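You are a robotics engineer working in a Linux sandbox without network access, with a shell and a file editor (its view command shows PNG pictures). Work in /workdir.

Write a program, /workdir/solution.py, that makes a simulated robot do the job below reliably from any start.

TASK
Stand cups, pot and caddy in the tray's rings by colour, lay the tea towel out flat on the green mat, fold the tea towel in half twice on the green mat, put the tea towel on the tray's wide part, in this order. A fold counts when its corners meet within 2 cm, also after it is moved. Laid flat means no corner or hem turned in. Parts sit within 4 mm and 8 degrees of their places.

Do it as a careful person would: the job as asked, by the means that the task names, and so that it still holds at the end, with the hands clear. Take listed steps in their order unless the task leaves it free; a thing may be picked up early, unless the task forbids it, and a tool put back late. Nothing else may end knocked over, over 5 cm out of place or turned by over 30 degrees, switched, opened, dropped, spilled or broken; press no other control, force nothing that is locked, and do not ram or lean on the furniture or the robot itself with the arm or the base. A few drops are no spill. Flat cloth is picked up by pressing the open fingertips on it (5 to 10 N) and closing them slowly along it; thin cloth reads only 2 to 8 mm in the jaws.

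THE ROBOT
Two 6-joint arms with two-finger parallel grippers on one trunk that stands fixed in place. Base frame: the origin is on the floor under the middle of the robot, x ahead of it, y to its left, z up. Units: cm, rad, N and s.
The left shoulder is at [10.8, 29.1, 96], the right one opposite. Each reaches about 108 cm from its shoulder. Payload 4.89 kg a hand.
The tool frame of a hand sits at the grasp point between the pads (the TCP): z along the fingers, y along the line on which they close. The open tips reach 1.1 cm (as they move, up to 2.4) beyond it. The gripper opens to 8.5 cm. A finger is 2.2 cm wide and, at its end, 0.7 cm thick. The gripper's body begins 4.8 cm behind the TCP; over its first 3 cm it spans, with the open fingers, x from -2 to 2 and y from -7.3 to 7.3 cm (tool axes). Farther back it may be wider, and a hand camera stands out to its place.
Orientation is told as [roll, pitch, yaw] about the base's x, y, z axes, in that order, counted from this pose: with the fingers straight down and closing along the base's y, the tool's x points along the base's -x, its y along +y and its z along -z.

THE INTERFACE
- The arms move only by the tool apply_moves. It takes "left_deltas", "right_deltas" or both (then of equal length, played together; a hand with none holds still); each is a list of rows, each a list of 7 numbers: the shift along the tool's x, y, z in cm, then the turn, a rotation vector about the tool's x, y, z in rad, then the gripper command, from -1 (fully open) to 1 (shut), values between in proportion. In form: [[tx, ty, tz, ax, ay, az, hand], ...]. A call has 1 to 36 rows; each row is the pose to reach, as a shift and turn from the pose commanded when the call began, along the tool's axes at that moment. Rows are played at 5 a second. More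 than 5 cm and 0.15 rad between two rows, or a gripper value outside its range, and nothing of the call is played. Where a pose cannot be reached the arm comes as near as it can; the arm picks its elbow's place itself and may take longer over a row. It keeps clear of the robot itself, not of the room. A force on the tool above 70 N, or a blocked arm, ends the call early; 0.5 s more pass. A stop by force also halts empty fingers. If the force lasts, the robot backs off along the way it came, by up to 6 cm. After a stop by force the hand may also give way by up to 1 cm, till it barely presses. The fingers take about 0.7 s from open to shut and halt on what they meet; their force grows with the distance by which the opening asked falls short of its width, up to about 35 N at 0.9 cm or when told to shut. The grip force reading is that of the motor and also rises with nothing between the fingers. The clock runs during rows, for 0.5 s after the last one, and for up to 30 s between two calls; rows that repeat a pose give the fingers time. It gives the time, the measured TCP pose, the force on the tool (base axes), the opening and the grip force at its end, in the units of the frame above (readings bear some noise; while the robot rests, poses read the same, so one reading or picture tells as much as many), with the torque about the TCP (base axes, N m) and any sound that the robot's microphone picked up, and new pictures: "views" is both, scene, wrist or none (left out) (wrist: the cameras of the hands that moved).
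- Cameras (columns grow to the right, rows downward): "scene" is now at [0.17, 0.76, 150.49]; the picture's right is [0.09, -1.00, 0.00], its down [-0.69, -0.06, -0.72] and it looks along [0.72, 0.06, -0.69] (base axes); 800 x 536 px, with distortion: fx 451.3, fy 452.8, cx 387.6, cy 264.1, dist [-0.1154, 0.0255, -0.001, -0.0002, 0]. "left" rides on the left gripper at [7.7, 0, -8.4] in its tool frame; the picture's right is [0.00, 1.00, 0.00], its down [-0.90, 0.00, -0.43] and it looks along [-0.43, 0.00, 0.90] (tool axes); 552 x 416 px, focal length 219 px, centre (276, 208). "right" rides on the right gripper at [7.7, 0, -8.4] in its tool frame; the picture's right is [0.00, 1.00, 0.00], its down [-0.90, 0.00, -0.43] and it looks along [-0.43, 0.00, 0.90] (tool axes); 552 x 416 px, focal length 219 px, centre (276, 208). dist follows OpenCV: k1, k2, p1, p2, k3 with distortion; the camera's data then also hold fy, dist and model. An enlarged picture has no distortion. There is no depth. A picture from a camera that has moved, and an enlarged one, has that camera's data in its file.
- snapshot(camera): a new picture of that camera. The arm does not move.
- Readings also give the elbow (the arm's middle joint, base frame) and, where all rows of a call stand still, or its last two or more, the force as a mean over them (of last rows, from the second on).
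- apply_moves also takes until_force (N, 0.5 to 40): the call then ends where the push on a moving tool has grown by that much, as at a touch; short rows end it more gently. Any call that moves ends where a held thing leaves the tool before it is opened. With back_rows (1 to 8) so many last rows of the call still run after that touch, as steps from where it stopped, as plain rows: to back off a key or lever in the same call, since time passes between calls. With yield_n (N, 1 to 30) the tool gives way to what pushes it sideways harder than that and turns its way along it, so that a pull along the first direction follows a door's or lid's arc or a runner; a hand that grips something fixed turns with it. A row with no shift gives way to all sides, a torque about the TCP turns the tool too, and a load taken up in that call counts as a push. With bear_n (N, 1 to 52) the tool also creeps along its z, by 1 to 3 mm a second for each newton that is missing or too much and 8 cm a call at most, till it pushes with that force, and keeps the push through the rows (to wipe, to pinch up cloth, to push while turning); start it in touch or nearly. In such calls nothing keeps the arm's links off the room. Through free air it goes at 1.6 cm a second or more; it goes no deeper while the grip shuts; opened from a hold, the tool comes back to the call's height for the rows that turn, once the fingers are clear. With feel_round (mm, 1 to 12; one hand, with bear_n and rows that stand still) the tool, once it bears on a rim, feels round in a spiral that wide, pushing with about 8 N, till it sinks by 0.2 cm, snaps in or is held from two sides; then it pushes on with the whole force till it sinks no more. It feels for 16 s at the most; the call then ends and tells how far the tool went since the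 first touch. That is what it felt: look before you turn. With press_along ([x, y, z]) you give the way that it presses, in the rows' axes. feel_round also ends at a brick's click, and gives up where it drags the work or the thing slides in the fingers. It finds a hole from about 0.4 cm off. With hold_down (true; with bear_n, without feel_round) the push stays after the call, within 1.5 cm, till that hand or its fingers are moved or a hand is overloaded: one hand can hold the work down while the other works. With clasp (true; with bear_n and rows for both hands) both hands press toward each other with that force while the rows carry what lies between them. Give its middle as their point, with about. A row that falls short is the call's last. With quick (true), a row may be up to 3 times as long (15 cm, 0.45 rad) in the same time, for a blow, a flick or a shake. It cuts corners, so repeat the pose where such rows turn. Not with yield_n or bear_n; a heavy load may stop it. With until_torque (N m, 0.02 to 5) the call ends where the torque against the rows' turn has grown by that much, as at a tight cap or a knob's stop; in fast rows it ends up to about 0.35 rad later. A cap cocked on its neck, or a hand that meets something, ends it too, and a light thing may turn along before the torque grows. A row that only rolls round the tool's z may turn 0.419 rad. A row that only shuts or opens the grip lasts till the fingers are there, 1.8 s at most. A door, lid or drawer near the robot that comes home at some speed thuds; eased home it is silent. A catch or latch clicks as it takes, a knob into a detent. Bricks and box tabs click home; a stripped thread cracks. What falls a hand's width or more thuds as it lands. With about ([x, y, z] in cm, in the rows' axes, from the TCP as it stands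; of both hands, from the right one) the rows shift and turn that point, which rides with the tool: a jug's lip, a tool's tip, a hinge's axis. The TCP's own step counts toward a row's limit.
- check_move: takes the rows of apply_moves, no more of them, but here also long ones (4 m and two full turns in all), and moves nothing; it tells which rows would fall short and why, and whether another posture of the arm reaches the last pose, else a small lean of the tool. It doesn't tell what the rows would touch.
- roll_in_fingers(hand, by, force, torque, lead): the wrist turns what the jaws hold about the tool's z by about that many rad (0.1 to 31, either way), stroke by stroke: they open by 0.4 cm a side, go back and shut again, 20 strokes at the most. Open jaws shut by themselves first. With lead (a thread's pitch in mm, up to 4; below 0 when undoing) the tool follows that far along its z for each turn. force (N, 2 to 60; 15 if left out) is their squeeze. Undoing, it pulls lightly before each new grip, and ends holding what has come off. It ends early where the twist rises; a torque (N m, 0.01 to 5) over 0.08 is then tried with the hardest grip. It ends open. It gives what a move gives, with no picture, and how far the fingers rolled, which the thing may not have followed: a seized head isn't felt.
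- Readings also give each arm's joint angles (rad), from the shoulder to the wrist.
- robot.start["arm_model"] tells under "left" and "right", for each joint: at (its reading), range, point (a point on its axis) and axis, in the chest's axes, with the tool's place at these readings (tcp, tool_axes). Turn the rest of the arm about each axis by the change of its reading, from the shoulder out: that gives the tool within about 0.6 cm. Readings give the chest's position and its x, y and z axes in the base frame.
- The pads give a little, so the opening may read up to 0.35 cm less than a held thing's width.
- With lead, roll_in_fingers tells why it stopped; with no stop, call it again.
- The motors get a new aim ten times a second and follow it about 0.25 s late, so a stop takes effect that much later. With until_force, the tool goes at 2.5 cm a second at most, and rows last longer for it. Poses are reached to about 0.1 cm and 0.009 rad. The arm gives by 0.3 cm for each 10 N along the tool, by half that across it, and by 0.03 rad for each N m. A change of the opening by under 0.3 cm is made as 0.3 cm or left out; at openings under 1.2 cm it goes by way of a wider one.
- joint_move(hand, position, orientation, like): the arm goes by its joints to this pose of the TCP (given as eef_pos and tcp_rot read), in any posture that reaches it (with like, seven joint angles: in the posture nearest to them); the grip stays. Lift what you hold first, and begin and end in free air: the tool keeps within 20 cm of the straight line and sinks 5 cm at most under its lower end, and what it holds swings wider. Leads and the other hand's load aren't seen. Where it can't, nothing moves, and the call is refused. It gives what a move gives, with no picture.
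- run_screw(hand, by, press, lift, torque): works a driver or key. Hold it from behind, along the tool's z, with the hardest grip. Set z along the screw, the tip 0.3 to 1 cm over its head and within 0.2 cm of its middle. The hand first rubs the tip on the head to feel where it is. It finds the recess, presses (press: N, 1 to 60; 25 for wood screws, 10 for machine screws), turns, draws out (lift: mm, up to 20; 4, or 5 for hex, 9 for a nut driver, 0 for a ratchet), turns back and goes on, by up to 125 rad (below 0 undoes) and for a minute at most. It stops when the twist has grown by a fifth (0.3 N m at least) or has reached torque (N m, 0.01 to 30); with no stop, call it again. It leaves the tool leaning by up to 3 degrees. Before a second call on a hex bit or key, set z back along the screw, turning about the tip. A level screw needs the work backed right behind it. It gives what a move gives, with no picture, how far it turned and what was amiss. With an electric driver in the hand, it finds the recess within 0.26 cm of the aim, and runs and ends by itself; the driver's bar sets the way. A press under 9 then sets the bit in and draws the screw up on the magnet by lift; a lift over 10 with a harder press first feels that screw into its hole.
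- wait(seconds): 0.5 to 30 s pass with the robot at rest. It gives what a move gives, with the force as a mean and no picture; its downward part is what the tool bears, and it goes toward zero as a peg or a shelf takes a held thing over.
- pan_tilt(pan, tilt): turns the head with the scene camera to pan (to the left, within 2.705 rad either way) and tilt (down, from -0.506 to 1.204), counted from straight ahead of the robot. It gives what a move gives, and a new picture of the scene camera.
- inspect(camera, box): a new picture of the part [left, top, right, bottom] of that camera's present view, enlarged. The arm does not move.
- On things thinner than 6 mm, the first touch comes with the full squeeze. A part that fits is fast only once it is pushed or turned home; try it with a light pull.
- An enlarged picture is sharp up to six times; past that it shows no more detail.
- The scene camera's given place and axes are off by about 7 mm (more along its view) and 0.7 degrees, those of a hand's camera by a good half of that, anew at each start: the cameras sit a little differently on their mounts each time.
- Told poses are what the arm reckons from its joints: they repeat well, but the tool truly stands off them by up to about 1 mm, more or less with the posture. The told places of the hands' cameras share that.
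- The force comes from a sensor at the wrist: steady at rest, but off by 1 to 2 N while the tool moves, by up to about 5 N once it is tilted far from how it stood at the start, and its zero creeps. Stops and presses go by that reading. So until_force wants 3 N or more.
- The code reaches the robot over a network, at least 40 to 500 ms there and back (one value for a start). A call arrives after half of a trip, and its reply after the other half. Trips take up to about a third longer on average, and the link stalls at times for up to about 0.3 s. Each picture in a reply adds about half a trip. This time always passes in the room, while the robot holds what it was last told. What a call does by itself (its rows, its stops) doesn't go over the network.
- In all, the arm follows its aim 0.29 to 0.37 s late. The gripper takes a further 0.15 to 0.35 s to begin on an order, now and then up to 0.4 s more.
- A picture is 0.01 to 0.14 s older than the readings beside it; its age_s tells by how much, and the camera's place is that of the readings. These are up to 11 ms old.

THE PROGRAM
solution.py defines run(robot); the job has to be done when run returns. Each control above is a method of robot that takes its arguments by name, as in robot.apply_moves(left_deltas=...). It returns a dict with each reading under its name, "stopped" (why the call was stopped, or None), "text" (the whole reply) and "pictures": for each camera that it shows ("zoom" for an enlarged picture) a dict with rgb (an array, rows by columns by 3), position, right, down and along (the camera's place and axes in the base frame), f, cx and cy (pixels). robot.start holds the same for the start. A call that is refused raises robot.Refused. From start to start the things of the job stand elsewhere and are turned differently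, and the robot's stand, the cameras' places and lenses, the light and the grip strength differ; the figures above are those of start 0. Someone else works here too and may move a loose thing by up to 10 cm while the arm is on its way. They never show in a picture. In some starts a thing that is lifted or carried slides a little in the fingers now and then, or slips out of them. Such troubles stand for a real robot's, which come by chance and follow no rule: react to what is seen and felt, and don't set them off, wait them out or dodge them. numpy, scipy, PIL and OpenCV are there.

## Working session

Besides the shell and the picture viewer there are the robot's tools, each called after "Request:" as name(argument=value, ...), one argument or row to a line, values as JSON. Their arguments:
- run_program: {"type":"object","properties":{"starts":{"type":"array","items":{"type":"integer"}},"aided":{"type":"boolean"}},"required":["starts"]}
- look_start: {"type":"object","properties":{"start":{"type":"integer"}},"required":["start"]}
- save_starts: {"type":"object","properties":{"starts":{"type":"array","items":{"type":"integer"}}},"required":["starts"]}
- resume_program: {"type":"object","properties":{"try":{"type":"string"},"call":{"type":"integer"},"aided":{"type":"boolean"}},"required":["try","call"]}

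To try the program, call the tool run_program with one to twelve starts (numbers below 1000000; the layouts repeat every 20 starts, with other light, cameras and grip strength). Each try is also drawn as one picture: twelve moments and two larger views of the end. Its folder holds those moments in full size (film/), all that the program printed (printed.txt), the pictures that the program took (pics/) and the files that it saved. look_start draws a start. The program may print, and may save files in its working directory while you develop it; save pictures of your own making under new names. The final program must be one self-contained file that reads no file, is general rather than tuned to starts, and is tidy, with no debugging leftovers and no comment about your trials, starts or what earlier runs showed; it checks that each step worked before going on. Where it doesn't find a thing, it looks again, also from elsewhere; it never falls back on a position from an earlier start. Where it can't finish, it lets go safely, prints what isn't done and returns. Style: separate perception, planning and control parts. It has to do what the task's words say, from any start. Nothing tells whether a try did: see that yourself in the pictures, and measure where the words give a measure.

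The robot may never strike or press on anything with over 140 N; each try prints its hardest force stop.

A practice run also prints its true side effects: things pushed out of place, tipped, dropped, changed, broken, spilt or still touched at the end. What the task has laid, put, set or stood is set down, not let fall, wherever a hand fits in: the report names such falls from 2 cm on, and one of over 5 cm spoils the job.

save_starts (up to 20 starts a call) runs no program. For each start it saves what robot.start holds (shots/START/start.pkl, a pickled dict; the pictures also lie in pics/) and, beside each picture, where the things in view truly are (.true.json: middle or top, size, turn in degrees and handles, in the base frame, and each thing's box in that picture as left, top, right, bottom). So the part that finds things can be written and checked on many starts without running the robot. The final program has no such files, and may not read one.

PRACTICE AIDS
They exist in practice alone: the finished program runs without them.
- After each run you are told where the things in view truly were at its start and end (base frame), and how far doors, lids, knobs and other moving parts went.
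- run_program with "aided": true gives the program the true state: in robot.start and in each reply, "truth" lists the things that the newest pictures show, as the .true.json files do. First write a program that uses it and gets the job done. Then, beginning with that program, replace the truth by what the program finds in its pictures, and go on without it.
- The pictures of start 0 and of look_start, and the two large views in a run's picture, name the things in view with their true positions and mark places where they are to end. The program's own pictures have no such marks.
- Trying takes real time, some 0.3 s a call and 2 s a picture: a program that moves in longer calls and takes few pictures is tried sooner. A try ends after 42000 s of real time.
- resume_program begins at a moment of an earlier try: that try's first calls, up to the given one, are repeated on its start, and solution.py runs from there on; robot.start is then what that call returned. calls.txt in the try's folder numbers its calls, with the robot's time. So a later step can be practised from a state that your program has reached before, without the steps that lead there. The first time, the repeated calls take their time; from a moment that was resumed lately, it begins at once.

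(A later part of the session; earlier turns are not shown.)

```bash
cd /workdir; cat src/60_rig.py src/62_cloth.py src/70_table.py
```

```text
# ======================================================================================
# Control: arms, grippers and cameras
# ======================================================================================

BRISK, STEADY, GENTLE = 4.8, 3.0, 1.0
PARKED = {"left": Pose([48.0, 62.0, 104.0]), "right": Pose([50.0, -50.0, 104.0])}


class Rig:
    """The robot, commanded in poses of the base frame. Paces are in cm a row."""

    def __init__(self, robot):
        self.robot, self.reply = robot, robot.start
        self.arms = {hand: Arm(robot.start, hand) for hand in HANDS}
        self.asked = {hand: min(FULLY_OPEN, self.opening(hand)) for hand in HANDS}
        self.lenses = dict(robot.start["pictures"])
        self.mounts = {camera: np.zeros(6) for camera in self.lenses}
        self.whites = {camera: white_of(picture["rgb"]) for camera, picture in self.lenses.items()}

    def call(self, control, **arguments):
        try:
            return getattr(self.robot, control)(**arguments)
        except self.robot.Refused as refusal:
            raise Trouble(f"{control} was refused ({refusal})") from None

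    def pose(self, hand):
        return Pose.from_readings(self.reply[hand + "_eef_pos"], self.reply[hand + "_tcp_rot"],
                                  self.arms[hand].rough_yaw(self.reply[hand + "_joint angles"]))

    def opening(self, hand):
        return self.reply[hand + "_width"]

    def force(self, hand):
        return np.array(self.reply[hand + "_ft_force"], float)

    def tip(self, hand):
        return self.pose(hand).place_of(tip_reach(self.opening(hand)) * UP)

    @staticmethod
    def row(base, pose, opening):
        return [*map(float, (pose.position - base.position) @ base.axes),
                *map(float, Rotation.from_matrix(base.axes.T @ pose.axes).as_rotvec()),
                float(1 - 2 * opening / FULLY_OPEN)]

    def play(self, rows, **options):
        """Plays rows of poses, in as many calls as it takes; tells whether they all ran."""
        while any(rows.values()):
            bases = {hand: self.pose(hand) for hand in rows}
            count = min(len(list(itertools.takewhile(lambda pose: bases[hand].turn_to(pose) < 2.4,
                                                     rows[hand][:36]))) for hand in rows)
            deltas = {hand + "_deltas": [self.row(bases[hand], pose, self.asked[hand])
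                                         for pose in poses[:count]] for hand, poses in rows.items()}
            self.reply = self.call("apply_moves", **deltas, **options)
            if self.reply["stopped"]:
                return False
            for hand, poses in rows.items():
                if distance(self.pose(hand).position, poses[count - 1].position) > 1.5:
                    raise Trouble(f"the {hand} arm fell short of a pose")
            rows = {hand: poses[count:] for hand, poses in rows.items()}
        return True

    def move(self, paths, pace=BRISK):
        """Moves one hand or both together along lists of poses."""
        paths = {hand: [self.pose(hand), *map(self.arms[hand].eased, path)]
                 for hand, path in paths.items()}
        if paths and not self.play(path_rows(paths, pace)):
            raise Trouble(self.reply["stopped"])

    def go(self, hand, *poses, pace=BRISK):
        self.move({hand: poses}, pace)

    def go_until_touch(self, hand, *poses, pace, force=4.0):
        """Moves along poses; tells whether the hand met something on the way."""
        return not self.play(path_rows({hand: [self.pose(hand), *poses]}, pace), until_force=force)

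    def feel_for_hole(self, hand):
        """Presses what the hand holds down and feels round until it sinks."""
        pose = self.pose(hand)
        self.play({hand: [pose] * 2}, bear_n=8.0, feel_round=5.0,
                  press_along=[*map(float, -UP @ pose.axes)])

    def preset(self, hands, opening):
        """Asks for an opening that the jaws take during the next move."""
        self.asked.update({hand: opening for hand in hands})

    def grip(self, hands, opening):
        """Sets the opening of the hands' jaws and waits for them."""
        self.preset(hands, opening)
        self.play({hand: [self.pose(hand)] for hand in hands})

    def sweep_jaws(self, hands, opening, press, lead):
        """Takes the jaws to an opening slowly and with their tips pressing down.

        With a lead other than zero, only the finger on that side moves over the ground.
        """
        for _ in range(3):
            count = round(max(abs(self.opening(hand) - opening) for hand in hands) / 0.45) + 1
            deltas = {}
            for hand in hands:
                base, first = self.pose(hand), min(self.opening(hand), FULLY_OPEN)
                steps = [first] * (5 if opening else 2) + [*np.linspace(first, opening, count), opening]
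                deltas[hand + "_deltas"] = [
                    self.row(base, base.shifted(at_height(lead, 0.0) * (max(step, 0.9) - first) / 2),
                             step * (step > 1.25)) for step in steps]
            self.reply = self.call("apply_moves", **deltas, bear_n=press)
            if not self.reply["stopped"]:
                break
        self.preset(hands, opening)

    def rise(self, hands, z, pace=STEADY):
        """Lifts the hands that are lower than z straight up to that height."""
        poses = {hand: self.pose(hand) for hand in hands}
        self.move({hand: [pose.raised_to(z)] for hand, pose in poses.items()
                   if pose.position[2] < z - 1}, pace)

    def park(self, hands):
        self.move({hand: [PARKED[hand]] for hand in hands})

    def turn_head(self, pan, tilt):
        self.reply = self.call("pan_tilt", pan=pan, tilt=tilt)
        self.lenses["scene"] = self.reply["pictures"]["scene"]

    def picture(self, camera, framing=None):
        """A new picture; enlarged round the points of framing, if they are given."""
        if framing is None:
            return self.call("snapshot", camera=camera)["pictures"][camera]
        lens = self.lenses[camera]
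        if camera in HANDS:
            pose = self.pose(camera)
            axes = zip(("right", "down", "along"), CAMERA_AXES @ pose.axes.T)
            lens = dict(lens, position=pose.place_of(CAMERA_PLACE), **dict(axes))
        pixels = View(lens, self.mounts[camera]).project(framing)[0]
        size = np.array(lens["rgb"].shape[1::-1])
        half = size / 2 * np.clip((np.ptp(pixels, axis=0) / size).max(), 0.17, 0.98)
        middle = np.clip((pixels.min(axis=0) + pixels.max(axis=0)) / 2, half, size - half)
        box = [int(round(value)) for value in (*(middle - half), *(middle + half))]
        return self.call("inspect", camera=camera, box=box)["pictures"]["zoom"]

    def look(self, camera, framing=None):
        return View(self.picture(camera, framing), self.mounts[camera], self.whites[camera],
                    self.opening(camera) if camera in HANDS else None)


# ======================================================================================
# Control: pinching, stretching, sliding and letting go of cloth
# ======================================================================================

PINCH_PRESS, SLIDE_PRESS, SPREAD_PRESS = 8.0, 5.0, 4.0


def set_fingertips_down(rig, poses, clear_z):
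    """Brings the hands by way of a clear height to just above the poses."""
    rig.rise(poses, clear_z, BRISK)
    rig.move({hand: [pose.raised_to(clear_z), pose.shifted(3.5 * UP)]
              for hand, pose in poses.items()})
    rig.move({hand: [pose.shifted(0.4 * UP)] for hand, pose in poses.items()}, GENTLE)


def take_cloth(rig, pinches, clear_z, lead=(0.0, 0.0)):
    """Presses the open fingertips on the cloth, shuts them and checks that they hold it."""
    for hand, pinch in pinches.items():
        rig.preset([hand], pinch.opening)
    set_fingertips_down(rig, {hand: pinch.pose for hand, pinch in pinches.items()}, clear_z)
    rig.sweep_jaws(pinches, 0.0, PINCH_PRESS, lead)
    if not all(holds_cloth(rig, hand) for hand in pinches):
        raise Trouble("the fingers did not catch the towel")


def smooth_out(rig, hands, opening, clear_z, lead=(0.0, 0.0)):
    """Opens the jaws while their tips press on the cloth, which undoes the pinch's ridge."""
    rig.sweep_jaws(hands, opening, SPREAD_PRESS, lead)
    rig.rise(hands, clear_z)


def holds_cloth(rig, hand):
    return rig.asked[hand] == 0.0 and 0.06 < rig.opening(hand) < 1.8


def carry_cloth(rig, paths, pace):
    rig.move(paths, pace)
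    if not all(holds_cloth(rig, hand) for hand in paths):
        raise Trouble("the towel slipped out of the fingers")


def pull_taut(rig):
    """Moves the hands apart along y until the cloth between them is taut; returns its span."""
    def span():
        return rig.tip("left")[1] - rig.tip("right")[1]

    shift = at_height(LEFTWARD * max(math.hypot(TOWEL_LENGTH, TOWEL_WIDTH) - span(), 0.0) / 2, 0.0)
    paths = {hand: [rig.pose(hand), rig.pose(hand).shifted(SIDE[hand] * shift)] for hand in HANDS}
    rig.play(path_rows(paths, 0.3), until_force=3.0)
    if not all(holds_cloth(rig, hand) for hand in HANDS):
        raise Trouble("the towel slipped out of the fingers")
    return span()


def slide_cloth(rig, slides, clear_z, pace=GENTLE):
    """Presses the open fingertips on the cloth at the first poses and slides it to the last."""
    rig.preset(slides, PINCH_OPENINGS[1])
    set_fingertips_down(rig, {hand: first for hand, (first, _) in slides.items()}, clear_z)
    rows = path_rows({hand: [first.shifted(0.4 * UP), last.shifted(0.4 * UP)]
                      for hand, (first, last) in slides.items()}, pace)
    rig.play({hand: [rig.pose(hand)] * 3 + poses for hand, poses in rows.items()}, bear_n=SLIDE_PRESS)
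    rig.rise(slides, clear_z)


def release_cloth(rig, hands, clear_z):
    """Opens the jaws and draws the fingers back along themselves, then up."""
    rig.grip(hands, 2.8)
    rig.move({hand: [pose.shifted(-5.0 * pose.axes[:, 2])]
              for hand in hands for pose in [rig.pose(hand)]}, 2.0)
    rig.rise(hands, clear_z, BRISK)


# ======================================================================================
# The job: getting to know the table
# ======================================================================================

@dataclass
class Table:
    z: float
    mat: Rectangle

    @property
    def clear_z(self):
        """The height at which a hand passes over everything on the table."""
        return self.z + 13.0

    @property
    def near_x(self):
        return self.mat.centre[0] - self.mat.width / 2

    @property
    def left_y(self):
        return self.mat.centre[1] + self.mat.length / 2

    @property
    def tray_side(self):
        """The corners of the region that holds the tray, the things and the heaped towel."""
        return self.mat.centre + (-32.0, 0.0), self.mat.centre + (32.0, 75.0)


def locate_mat(rig, variant):
    """The table with its rough height, and the head's view of it."""
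    place = ((60.0, -15.0), (68.0, -35.0), (62.0, 0.0))[variant % 3]
    rig.move({"left": [PARKED["left"]], "right": [Pose(at_height(place, 108.0))]})
    from_hand = rig.look("right")
    rig.park(HANDS)
    if variant:
        rig.turn_head(0.15 * (-1) ** variant, 0.8)
    from_head = rig.look("scene")
    z = guess_table_height(from_head, from_hand)
    mat = z and find_mat(from_head, z)
    if not mat:
        raise Trouble("the green mat was not found")
    return Table(z, mat), from_head


def touch_table(rig, table):
    """The table's exact height, felt with the fingertips on the mat."""
    def tip_at(z):
        return Pose.placing(tip_reach(3.0) * UP, at_height(table.mat.point(-0.3, 0.4), z), 0.0, (0, 0))

    rig.preset(["right"], 3.0)
    rig.go("right", tip_at(table.z + 15), tip_at(table.z + 7))
    if not rig.go_until_touch("right", tip_at(table.z - 7), pace=0.4):
        raise Trouble("the table was not felt under the mat")
    z = rig.tip("right")[2]
    rig.rise(["right"], z + 15)
    return z


def calibrate_cameras(rig, table, variant):
    """Finds each camera's colour cast and true mounting; returns the mat's exact outline."""
    targets = {"right": table.mat.point(-0.4, 0.45), "left": table.mat.point(0.75, 0.4)}
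    pictures = {hand: [] for hand in targets}
    rig.preset(HANDS, FULLY_OPEN)
    for standoff, yaw, tilt in ((36, 1.1, -0.15), (30, 0.4, 0.4), (44, 0.0, 0.0), (38, -1.1, -0.1)):
        rig.move({hand: [rig.arms[hand].viewpoint(at_height(target, table.z), standoff + 2 * variant,
                                                  yaw, tilt)] for hand, target in targets.items()})
        for hand in targets:
            pictures[hand].append(rig.picture(hand))
    rig.park(HANDS)
    pictures["scene"] = [rig.picture("scene", at_height(table.mat.corners(3.0), table.z))]
    mat = table.mat
    for camera, shots in pictures.items():
        opening = FULLY_OPEN if camera in HANDS else None
        white = table_white([View(shot, opening=opening) for shot in shots], mat, table.z)
        mount, mat, misfit = calibrate_mount(shots, white, opening, mat, table.z)
        if misfit > 1.0:
            raise Trouble(f"the {camera} camera does not show the mat's edges clearly")
        rig.whites[camera], rig.mounts[camera] = white, mount
    return mat


def measure_table(rig):
    """Finds the table and the mat and calibrates the cameras; from other places if need be."""
    for variant in range(4):
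        try:
            table, view = locate_mat(rig, variant)
            table.z = touch_table(rig, table)
            table.mat = find_mat(view, table.z) or table.mat
            table.mat = calibrate_cameras(rig, table, variant)
            return table
        except Trouble as trouble:
            print(f"Looking again: {trouble}.")
            rig.rise(HANDS, PARKED["right"].position[2])
    raise Trouble("the table and the mat could not be measured")
```

```bash
cd /workdir; cat src/74_towel.py src/76_folds.py src/90_run.py; cat exp/dev.py exp/y4.py
```

```text
# ======================================================================================
# The job: laying the towel out flat
# ======================================================================================

def flat_middle(table):
    """Where the spread towel's middle is meant to be: on the mat's near part, in easy reach."""
    return np.array([table.near_x + 4.0 + TOWEL_WIDTH / 2, table.mat.centre[1]])


def look_at_mat(rig, table):
    """The towel as the right hand's camera sees it from above the mat."""
    middle = flat_middle(table) + 1.5 * AHEAD
    rig.move({"left": [Pose([table.near_x + 5.0, table.left_y + 22.0, table.z + 24.0], -0.6)],
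              "right": [rig.arms["right"].viewpoint(at_height(middle, table.z), 52.0)]})
    frame = Rectangle(middle + 2.0 * AHEAD, LEFTWARD, table.mat.length + 4, 48.0)
    view = rig.look("right", at_height(frame.corners(), table.z))
    return TowelView(view, table.mat, table.z, is_green)


def draw_out(rig, table, hand, pinch):
    """Lifts the pinched towel till it hangs freely and draws it out across the mat."""
    other = HANDS[1 - HANDS.index(hand)]
    hang = math.hypot(TOWEL_LENGTH, TOWEL_WIDTH) - 3.0
    travel = hang + (7.0 if hand == "left" else 0.0)  # the table is free only on the tray's side
    last = np.array([table.near_x + 7.0, table.mat.centre[1] - SIDE[hand] * 20.5])
    turned = turn_between(pinch.ridge, TRAIL[hand])
    rig.rise([other], table.z + 20, BRISK)
    rig.go(other, PARKED[other])
    carry_cloth(rig, {hand: [
        pinch.at(pinch.spot, table.z + 12), pinch.at(pinch.spot, table.z + hang + 1, turned / 2),
        *(pinch.at(last + (travel - gone) * TRAIL[hand], table.z + height, turned)
          for gone, height in laying_track(hang - 1.0, travel, 1.6))]}, 4.0)
    release_cloth(rig, [hand], table.clear_z)


def fetch_towel(rig, table, tea_set, misses):
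    """Brings the towel from the tray's side of the table onto the mat."""
    rig.park(HANDS)
    spots = stripe_spots(rig.look("scene"), *table.tray_side, table.z + 2.0)
    middle = spots.mean(axis=0) if len(spots) > 3 else np.mean(table.tray_side, axis=0)
    for standoff in (46.0, 30.0):
        rig.go("left", rig.arms["left"].viewpoint(at_height(middle, table.z), standoff, 0.0, -0.2))
        spots = stripe_spots(rig.look("left"), middle - 30, middle + 30, table.z + 1.0, 0.25)
        if len(spots) < 40:
            raise Trouble("the towel was not found")
        middle = spots[spots[:, 1] > np.median(spots[:, 1])].mean(axis=0)
    pinch = plan_fetch(rig.arms["left"], spots, tea_set.obstacles_for(None), misses)
    if pinch is None:
        raise Trouble("the fingers cannot get at the towel")
    misses.places.append(pinch.spot)
    take_cloth(rig, {"left": pinch}, table.clear_z)
    draw_out(rig, table, "left", pinch)


def spread_out(rig, table, pinches, way):
    """Lifts the towel with both hands, pulls it taut and lays it out.

    Returns the way it went, or None if it turned out to be held by its diagonal. Then it is laid
    toward the robot, with its tips drawn in so that they stay on the mat.
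    """
    take_cloth(rig, pinches, table.clear_z)
    hold, hang, travel, middle = Hold(pinches), TOWEL_WIDTH - 3.4, 38.0, flat_middle(table)
    hold.span -= 1.5
    carry_cloth(rig, hold.paths(hold.lifting(middle, math.pi / 2, table.z, hang + 2.8)), 4.0)
    hold.span = pull_taut(rig) - 0.5
    by_diagonal = hold.span > TOWEL_LENGTH
    way = -AHEAD if by_diagonal else way
    stations = [(middle + (gone - travel + 16.0) * way, table.z + height, math.pi / 2)
                for gone, height in laying_track(hang, travel, 2.0, 16.0)]
    carry_cloth(rig, hold.paths(stations[:1]), STEADY)
    carry_cloth(rig, hold.paths(stations[1:]), STEADY)
    if by_diagonal:
        hold.span = TOWEL_LENGTH - 1.0
        carry_cloth(rig, hold.paths(stations[-1:]), GENTLE)
    release_cloth(rig, HANDS, table.clear_z)
    return None if by_diagonal else way


def slide_into_place(rig, table, towel, way, least):
    """Slides the towel over the mat, which also rolls out a trailing hem that is turned under."""
    goal = flat_middle(table) + TOWEL_WIDTH / 2 * way
    slide_cloth(rig, plan_slide(rig.arms, towel, way, goal[0], least, table.z), table.clear_z)


def flat_outline(towel, table, leeway):
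    """The towel's outline if it lies open and handy on the mat, with nothing turned in."""
    if towel.area < 0.95 * TOWEL_AREA:
        return None
    outline = towel.quadrangle
    lacking = max(TOWEL_WIDTH - outline.depths.min(), TOWEL_LENGTH - outline.breadths.min(),
                  outline.misfit(towel.outline))
    handy = (unit(outline.point(0, 1) - outline.point(0, -1))[1] > 0.94
             and outline.point(0, 0)[0] < flat_middle(table)[0] + 6.0)
    return outline if lacking < leeway and handy else None


def open_further(rig, table, towel, misses, ways):
    """Takes the towel on the mat by two tips if two are far enough apart, else by one.

    Returns the way in which both hands laid it out by a hem, if they did. `ways` lists that for
    the lifts so far; what has been tried several times over makes way for something else.
    """
    repeated = [way for way in ways[-2:] if way is not None]
    pinches, way = plan_spread(rig.arms, towel, table.z, misses, sum(repeated, np.zeros(2)) / 3)
    if pinches and (towel.is_open or len(ways) % 6 != 5):
        misses.places += [pinch.spot for pinch in pinches.values()]
        return spread_out(rig, table, pinches, way)
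    lift = plan_lift(rig.arms, towel, table.z, misses)
    if lift is None:
        raise Trouble("no tip of the towel is within reach")
    hand, pinch = lift
    misses.places.append(pinch.spot)
    take_cloth(rig, {hand: pinch}, table.clear_z)
    draw_out(rig, table, hand, pinch)
    return None


def free_hands(rig, table):
    """After a mishap: lets go of the towel, laying it down first if a hand has it in the air."""
    aloft = [hand for hand in HANDS if holds_cloth(rig, hand) and rig.tip(hand)[2] > table.z + 4][:1]
    release_cloth(rig, [hand for hand in HANDS if hand not in aloft and (
        holds_cloth(rig, hand) or rig.tip(hand)[2] < table.z + 6)], table.clear_z)
    for hand in aloft:
        pinch = Pinch(rig.arms[hand], rig.tip(hand)[:2], TRAIL[hand], 0.0, rig.pose(hand))
        try:
            draw_out(rig, table, hand, pinch)
        except Trouble:
            release_cloth(rig, [hand], table.clear_z)


def lay_flat(rig, table, tea_set):
    """Works on the towel until a fresh look shows it flat and square; returns its outline."""
    misses, ways, slides, pulls = Misses(), [], [], 0
    for _ in range(50):
        try:
            towel = look_at_mat(rig, table)
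            outline = flat_outline(towel, table, 0.9 if len(ways) < 8 else 1.3)
            if outline and (outline.skew < 0.6 or pulls == 4):
                return outline
            if outline:
                pulls += 1
                slide_cloth(rig, plan_squaring(rig.arms, outline, table.z), table.clear_z, 0.25)
            elif towel.area < 120:
                fetch_towel(rig, table, tea_set, misses)
            elif slides and towel.area > (0.7 if len(slides) == 3 else 0.87) * TOWEL_AREA:
                slide_into_place(rig, table, towel, slides.pop(0), 6.5)
            else:
                slides, pulls = [], 0
                ways.append(open_further(rig, table, towel, misses, ways))
                slides = [] if ways[-1] is None else [-ways[-1], ways[-1], -ways[-1]]
            misses = Misses()
        except Trouble as trouble:
            print(f"Looking again: {trouble}.")
            free_hands(rig, table)
    raise Trouble("the towel could not be laid flat")


# ======================================================================================
# The job: folding the towel and putting it on the tray
# ======================================================================================

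FOLD_Y, LEANS = -8.0, [0.6, 0.6]


def check_folded(towel, length, width, leeway):
    """Makes sure that a folded towel's outline is that of layers which lie on each other."""
    if towel.area < 0.7 * length * width:
        raise Trouble("the towel does not lie as it was folded")
    outline = towel.quadrangle
    shorter, longer = sorted((outline.depths, outline.breadths), key=sum)
    if max(*(longer - length), *(shorter - width), outline.misfit(towel.outline)) > leeway:
        raise Trouble("the folded towel's corners do not meet")


def fold_at(rig, table, pinches, last, way, bearing, hang, lean):
    """Lifts the towel by its pinched crease so that the halves hang together, and lays them out.

    The hands lean with the cloth: round a sharp bend at the fingers, the halves would shift.
    """
    hold, travel = Hold(pinches), hang + 10.5
    hold.span -= 0.2
    first = last - travel * way
    carry_cloth(rig, hold.paths(hold.lifting(first, bearing, table.z, hang + 2.8)), STEADY)
    carry_cloth(rig, hold.paths([
        (first + gone * way, table.z + height, bearing, -lean * min(gone / hang, 1.0) * way)
        for gone, height in laying_track(hang, travel, 1.0 + lean)[1:]]), 2.5)
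    release_cloth(rig, HANDS, table.clear_z)


def fold_first(rig, table, flat):
    """Halves the towel's length; the crease ends on the left. Returns a new look at it."""
    pinches = plan_crease(rig.arms, (flat.point(-1, 0), flat.point(1, 0)), table.z, 1)
    take_cloth(rig, pinches, table.clear_z)
    last = np.array([flat_middle(table)[0] - 1.5, min(FOLD_Y, table.left_y - 6.0)])  # both hands reach
    fold_at(rig, table, pinches, last, LEFTWARD, math.pi, TOWEL_LENGTH / 2 - 0.7, LEANS[0])
    towel = look_at_mat(rig, table)
    check_folded(towel, TOWEL_WIDTH, TOWEL_LENGTH / 2, 1.6)
    return towel


def pinch_both_layers(rig, table, towel):
    """Pinches the half-folded towel on its middle line, till the jaws read two folded layers."""
    for share in (0.25, 0.0, 0.5):
        (closed_end, open_end), offset = second_crease(towel)
        pinches = plan_crease(rig.arms, (closed_end, open_end + share * offset * AHEAD), table.z, 2)
        take_cloth(rig, pinches, table.clear_z)
        if all(0.3 < rig.opening(hand) < 0.8 for hand in HANDS):
            return pinches
        smooth_out(rig, HANDS, PINCH_OPENINGS[2], table.clear_z)
        towel = look_at_mat(rig, table)
        check_folded(towel, TOWEL_WIDTH, TOWEL_LENGTH / 2, 1.6)
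    raise Trouble("the fingers do not get both layers of the towel")


def fold_second(rig, table, towel):
    """Halves the towel's width; the crease ends on the near side. Returns a new look at it."""
    pinches = pinch_both_layers(rig, table, towel)
    last = np.array([table.near_x + 5.5, Hold(pinches).middle[1]])
    fold_at(rig, table, pinches, last, -AHEAD, math.pi / 2, TOWEL_WIDTH / 2 - 2.2, LEANS[1])
    towel = look_at_mat(rig, table)
    check_folded(towel, TOWEL_LENGTH / 2, TOWEL_WIDTH / 2, 2.2)
    return towel


def sight_tray(rig, table, tea_set):
    """Looks with the head whether the tray still stands where it did, and notes it if not."""
    view = rig.look("scene", at_height(tea_set.tray.footprint.corners(8.0), table.z))
    if refine_tray([view], tea_set.tray, tea_set.things)[1] < 0.35:
        tea_set.tray = find_tray([view], *table.tray_side, table.z) or tea_set.tray


def tow_onto_tray(rig, table, tea_set, packet):
    """Tows the folded towel by its closed end into the wide part and smooths the pinch out."""
    def tow(part):
        spare = opening / 2 * way_into(tea_set.tray)  # room for the move that opens the pinch
        carry_cloth(rig, {"left": [
            pinch.at(place + spare, z, bearing - angle_of(way)).shifted(-at_height(spare, 0.0))
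            for place, z, bearing in towing_track(tea_set.tray, start, angle_of(way), lead)[part]]}, 2.5)

    way, opening = unit(packet.point(0, 1) - packet.point(0, -1)), PINCH_OPENINGS[4]
    lead = packet.breadths.mean() / 2 - 2.0 - opening
    start = packet.point(0, 0) + lead * way
    pinch, _ = plan_pinch(rig.arms["left"], start + opening / 2 * way, -left_of(way), table.z + 0.3,
                          opening)
    if pinch is None:
        raise Trouble("the folded towel is out of reach")
    rig.park(["right"])
    sight_tray(rig, table, tea_set)
    take_cloth(rig, {"left": pinch}, table.clear_z, way)
    tow(slice(None, -10))
    sight_tray(rig, table, tea_set)
    tow(slice(-10, None))
    smooth_out(rig, ["left"], opening, table.clear_z, way_into(tea_set.tray))


def look_at_wide_part(rig, tray):
    place = tray.wide_part
    rig.go("left", rig.arms["left"].viewpoint(at_height(place.centre, tray.floor_z), 32.0))
    return TowelView(rig.look("left", at_height(place.corners(2.0), tray.floor_z)), place,
                     tray.floor_z, is_wood)


def fold_onto_tray(rig, table, tea_set):
    """Spreads, folds and moves the towel; begins anew if a fold or the move goes wrong."""
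    for _ in range(4):
        flat = lay_flat(rig, table, tea_set)
        try:
            packet = fold_second(rig, table, fold_first(rig, table, flat))
            tow_onto_tray(rig, table, tea_set, packet.quadrangle)
            check_folded(look_at_wide_part(rig, tea_set.tray), TOWEL_LENGTH / 2, TOWEL_WIDTH / 2, 3.0)
            return
        except Trouble as trouble:
            print(f"Beginning anew with the towel: {trouble}.")
            free_hands(rig, table)
    raise Trouble("the towel could not be folded and put on the tray")


# ======================================================================================
# The job as a whole
# ======================================================================================

def withdraw(rig):
    """Opens the jaws where they are and takes the hands up and away."""
    for hand in HANDS:
        try:
            if rig.asked[hand] < rig.opening(hand) - 0.07:
                rig.grip([hand], min(rig.opening(hand) + 2.0, FULLY_OPEN))
            rig.rise([hand], PARKED[hand].position[2] - 10.0)
            rig.park([hand])
        except Trouble as trouble:
            print(f"The {hand} hand could not be taken away: {trouble}.")


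def run(robot):
    rig = Rig(robot)
    to_do = ["stand cups, pot and caddy in their rings",
             "spread the towel, fold it twice and put it on the tray",
             "make sure that cups, pot and caddy still stand in their rings"]
    try:
        table = measure_table(rig)
        tea_set = seat_tea_set(rig, table)
        del to_do[0]
        fold_onto_tray(rig, table, tea_set)
        del to_do[0]
        seat_tea_set(rig, table, tea_set)
        print("Done.")
    except Trouble as trouble:
        print(f"Stopped: {trouble}. Not done: {'; '.join(to_do)}.")
    withdraw(rig)

# ---------------- development wrapper (not part of the final program) ----------------
import time as _time, pickle as _pickle, traceback as _tb, builtins as _b, os as _os
np.set_printoptions(precision=2, suppress=True, linewidth=200)
_LOG = open('log.txt', 'a'); _b.print('WALL', _time.strftime('%H:%M:%S'), file=_LOG); _T0 = _time.time(); TRUTH = {}; CAP = [6500]
START = int(_os.getcwd().split('start')[-1].split('_')[0]) if 'start' in _os.getcwd() else -1
def log(*a): _b.print(*a, file=_LOG, flush=True)
def print(*a): log('PRINT', *a); _b.print(*a)
class _Spy:
    def __init__(s, robot):
        s.r = robot; s.start = robot.start; s.Refused = robot.Refused; s.n = 0; s.pics = 0; s.note(robot.start)
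    def note(s, reply):
        t = reply.get('truth')
        if t:
            TRUTH['all'] = t
            for x in t: TRUTH[x['name']] = x
    def __getattr__(s, name):
        def call(**kw):
            if _time.time() - _T0 > CAP[0]: raise RuntimeError('dev time cap')
            s.n += 1; r = getattr(s.r, name)(**kw); s.note(r)
            if name in ('snapshot', 'inspect'):
                s.pics += 1; t = TRUTH.get('tea towel', {})
                log(f"{s.n:3d} pic {kw['camera']}", 'towel', t.get('own_corners'), t.get('lies_open'), t.get('top_z'))
            else:
                hs = [h for h in HANDS if h + '_deltas' in kw]
                n = len(kw[hs[0] + '_deltas']) if hs else 0
                log(f"{s.n:3d} real {_time.time()-_T0:4.0f} t {r['time']:5.1f} n{n}", *[f"{h[0]} {r[h+'_eef_pos']} {np.array(r[h+'_tcp_rot'])} F{r[h+'_ft_force']} w{r[h+'_width']} g{r[h+'_gripper_force']}" for h in hs],
                    (r['stopped'] or '')[:70], *[x[:150] for x in r['text'].split('\n') if 'reach' in x or 'short' in x or 'sound' in x])
            return r
        return call
def _traced(name, show):
    f = globals().get(name)
    if f is None: return
    def g(*a, **k):
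        r = f(*a, **k)
        try: log('   >', name, show(r, *a))
        except Exception as e: log('   >', name, 'show failed', e)
        return r
    globals()[name] = g
_NM = {'cup': 'small tea cup', 'pot': 'sugar pot', 'caddy': 'tea caddy'}
def _err(t):
    c = [x for x in TRUTH.get('all', []) if x['name'] == _NM[t.kind.name]]
    if not c: return ''
    x = min(c, key=lambda x: distance(x['centre'][:2], t.foot[:2]))
    return f"err {t.foot - np.r_[x['centre'][:2], x['foot_top_z'][0]]} tilt {x['tilt']}"
def _terr(t):
    x = TRUTH.get('tea tray')
    return x and f"err {t.centre - x['centre'][:2]} {math.degrees(wrap(t.yaw - math.radians(x['yaw']))):.1f}"
_depth = [0]
_traced('touch_table', lambda r, *a: r)
_traced('calibrate_mount', lambda r, *a: (r[0], r[1].centre, round(r[2], 2)))
_traced('survey_tea_set', lambda r, *a: [(t.kind.name, t.foot, round(t.score, 2), _err(t)) for t in r.things])
_traced('refine_tray', lambda r, *a: (r[0].centre, round(r[1], 2), _terr(r[0])))
_traced('plan_carry', lambda r, *a: r)
_rt = refine_thing
def refine_thing(views, *a, **k):
    r = _rt(views, *a, **k)
    if len(views) == 1: log('   > refine_thing', r.kind.name, r.foot, 'from', a[0].foot, round(r.score, 2), _err(r))
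    return r
_P = lambda ps: ps and {h: p and (p.spot, 'yaw', round(p.pose.yaw, 2), 'lean', p.pose.lean, 'op', p.opening) for h, p in ps.items()}
_traced('plan_spread', lambda r, *a: (_P(r[0]), r[1]))
_traced('plan_lift', lambda r, *a: r and _P({r[0]: r[1]}))
_traced('plan_fetch', lambda r, *a: _P({'left': r}))
_traced('plan_crease', lambda r, *a: _P(r))
_traced('plan_slide', lambda r, *a: {h: [p.position[:2] for p in v] for h, v in r.items()})
_traced('pull_taut', lambda r, *a: r)
_traced('second_crease', lambda r, *a: (r[0], round(r[1], 2)))
_traced('plan_squaring', lambda r, *a: {h: [p.position[:2] for p in v] for h, v in r.items()})
_N = [0]
def tc(): return np.array(TRUTH['tea towel']['own_corners'])[:, :2]
def _spread():
    if 'tea towel' not in TRUTH: return ''
    c = tc()
    return f"SPREAD {np.round([distance(c[i], c[j]) for i, j in ((0, 1), (2, 3), (0, 3), (1, 2), (0, 2), (1, 3))], 1)}"
def draw_towel(tw, k=1):
    im = np.clip(tw.top.rgb * tw.top.seen[..., None], 0, 255).astype(np.uint8).copy(); tips = tw.tips() if len(tw.outline) else []
    P = lambda p: tuple(int(round(v)) for v in ((p - tw.top.low) / tw.CELL)[::-1])
    for t in tips:
        c = (255, 0, 0) if t.likeness > .6 else (255, 160, 0)
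        cv2.line(im, P(t.place), P(t.place + 3 * t.along), c, 1)
    if 'tea towel' in TRUTH:
        for c in tc(): cv2.circle(im, P(c), 2, (255, 0, 255), 1)
    im = np.ascontiguousarray(im[::-1, ::-1]); H, W = im.shape[:2]
    for t in tips:
        x, y = P(t.place - 2 * unit(t.along + t.across)); cv2.putText(im, f"{t.likeness:.2f}".replace('0.', '.'), (W - x - 14, H - y + 4), 0, 0.4, (255, 255, 255))
    _N[0] += 1; cv2.putText(im, f"{START}/{_N[0]}", (4, 14), 0, 0.5, (255, 255, 0)); cv2.imwrite(f'top{_N[0]:02d}.png', im[:, :, ::-1])
    r = tw.quadrangle if len(tw.outline) and tw.area > 200 else None
    return f"top{_N[0]} area {tw.area:.0f} " + (f"{r.point(0, 0)} d{r.depths} b{r.breadths} skew {r.skew:.1f} dir {math.degrees(angle_of(r.point(0, 1) - r.point(0, -1))):.0f} mf {r.misfit(tw.outline):.1f} " if r else '') + _spread()
_traced('look_at_mat', lambda r, *a: draw_towel(r))
_traced('look_at_wide_part', lambda r, *a: draw_towel(r))
def _staged(name):
    f = globals().get(name)
    if f is None: return
    def g(*a, **k):
        log('STAGE', name, 'after call', a[0].robot.n)
        if name == 'fold_onto_tray': _keep(a[0], a[1], tea_set=_pack(a[2]))
        return f(*a, **k)
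    globals()[name] = g
for _n in 'fold_onto_tray fetch_towel spread_out slide_into_place open_further fold_first fold_second tow_onto_tray free_hands seat_tea_set withdraw'.split(): _staged(_n)
def _pack(ts): return dict(tray=ts.tray.__dict__, kinds=[k.name for k in ts.kinds], things=[(t.kind.name, t.foot) for t in ts.things], spots=ts.towel_spots)
def _unpack(d):
    K = {k.name: k for k in KINDS}
    return TeaSet(Tray(**d['tray']), [K[n] for n in d['kinds']], [Thing(K[n], f) for n, f in d['things']], d['spots'])
def _keep(rig, table, **more):
    _pickle.dump(dict(start={k: v for k, v in rig.robot.start.items() if k in ('arm_model', 'chest position', 'pictures')}, mounts=rig.mounts, whites=rig.whites, z=table.z, mat=table.mat.__dict__, **more), open('state.pkl', 'wb'))
def _restore(robot, folder):
    st = _pickle.load(open(f'/workdir/runs/{folder}/state.pkl', 'rb'))
    robot.start = dict(robot.start, **st['start']); rig = Rig(robot); rig.mounts, rig.whites = st['mounts'], st['whites']
    rig.asked = {h: (0.0 if rig.opening(h) < 1.5 else rig.opening(h)) for h in HANDS}
    return rig, Table(st['z'], Rectangle(**st['mat'])), st
#EXTRA#
_run = run
def run(robot):
    try: _run(_Spy(robot))
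    except BaseException:
        log(_tb.format_exc()); _b.print('DEV-EXC', _tb.format_exc().splitlines()[-1]); raise SystemExit(1)
    log('END real', round(_time.time() - _T0))
# repeated cycles with corner logging; variants by start
CAP[0] = 6000; ORDER = [21, 22, 24, 26, 29, 35, 40, 47, 51, 53, 56, 59]
V = ORDER.index(START) if START in ORDER else 0
F1_OPENING = (4.3, 6.0)[V % 2]; PINCH_OPENINGS[2] = (6.0, 6.0, 8.4)[V % 3]; LEANS[1] = (0.6, 0.95)[V // 6]
log('VARIANT', V, 'f1', F1_OPENING, 'f2', PINCH_OPENINGS[2], 'lean2', LEANS[1])
SNAP = [None]
def tlog(tag): log('TOWEL', tag, {k: v for k, v in TRUTH['tea towel'].items() if k not in ('name', 'box', 'own_corners')})
_lf = lay_flat
def lay_flat(rig, table, ts):
    SNAP[0] = False; r = _lf(rig, table, ts); SNAP[0] = True; log('FLAT', np.array(TRUTH['tea towel']['own_corners']).tolist()); tlog('flat'); return r
def snap(rig, tag):
    if not SNAP[0]: return
    tips = [rig.tip(h) for h in HANDS if rig.asked[h] == 0.0] or [rig.tip('left')]
    pts = np.array([t + d for t in tips for d in ((10, 12, 3), (-10, -12, 3))] + [at_height(t + d, 72.0) for t in tips for d in ((12, 14, 0), (-12, -14, 0))])
    rig.picture('scene', pts); log('SNAP', tag, np.array(TRUTH['tea towel']['own_corners']).tolist(), _spread(), [rig.opening(h) for h in HANDS], [np.round(t, 1).tolist() for t in tips])
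def _snapped(name):
    f = globals()[name]
    def g(rig, *a, **k):
        r = f(rig, *a, **k); snap(rig, name); return r
    globals()[name] = g
for _n in ('take_cloth', 'carry_cloth'): _snapped(_n)
_fh = free_hands
def free_hands(rig, table):
    SNAP[0] = False; _fh(rig, table)
_pc = plan_crease
def plan_crease(arms, ends, z, layers):
    PINCH_OPENINGS[1] = F1_OPENING
    try: return _pc(arms, ends, z, layers)
    finally: PINCH_OPENINGS[1] = 3.5
def worst():
    c = tc(); return max(distance(c[i], c[j]) for i, j in ((0, 1), (2, 3), (0, 3), (1, 2)))
def close_ups(rig, hand, z, yaw_out):
    c = at_height(tc().mean(axis=0), z)
    rig.picture(hand, c + square_of_shifts(5.0, 10.0)); log('CLOSE top', np.array(TRUTH['tea towel']['own_corners']).tolist())
    if yaw_out is not None:
        try:
            rig.go(hand, rig.arms[hand].viewpoint(c, 24.0, yaw_out, 0.75))
            rig.picture(hand, c + square_of_shifts(4.0, 8.0)); log('CLOSE side')
            rig.rise([hand], z + 25)
        except Trouble as t: log('no side view', t)
_f2 = fold_second
def fold_second(rig, table, towel):
    log('HALF', np.array(TRUTH['tea towel']['own_corners']).tolist()); tlog('half')
    r = _f2(rig, table, towel); log('PACKET', np.array(TRUTH['tea towel']['own_corners']).tolist(), _spread()); tlog('packet')
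    close_ups(rig, 'right', table.z + 0.3, 1.3 if V % 2 else None)
    if worst() > 3.0: raise Trouble('dev: bad packet')
    return r
_lw = look_at_wide_part
def look_at_wide_part(rig, tray):
    r = _lw(rig, tray); log('TRAY', np.array(TRUTH['tea towel']['own_corners']).tolist(), _spread(), tray.wide_part.centre, way_into(tray)); tlog('tray')
    close_ups(rig, 'left', tray.floor_z + 0.3, None)
    return r
_ft = fold_onto_tray
def fold_onto_tray(rig, table, ts):
    while True:
        try: _ft(rig, table, ts); log('CYCLE DONE', _spread())
        except Trouble as t: log('CYCLE FAILED', t)
        if _time.time() - _T0 > CAP[0] - 1900: return
```

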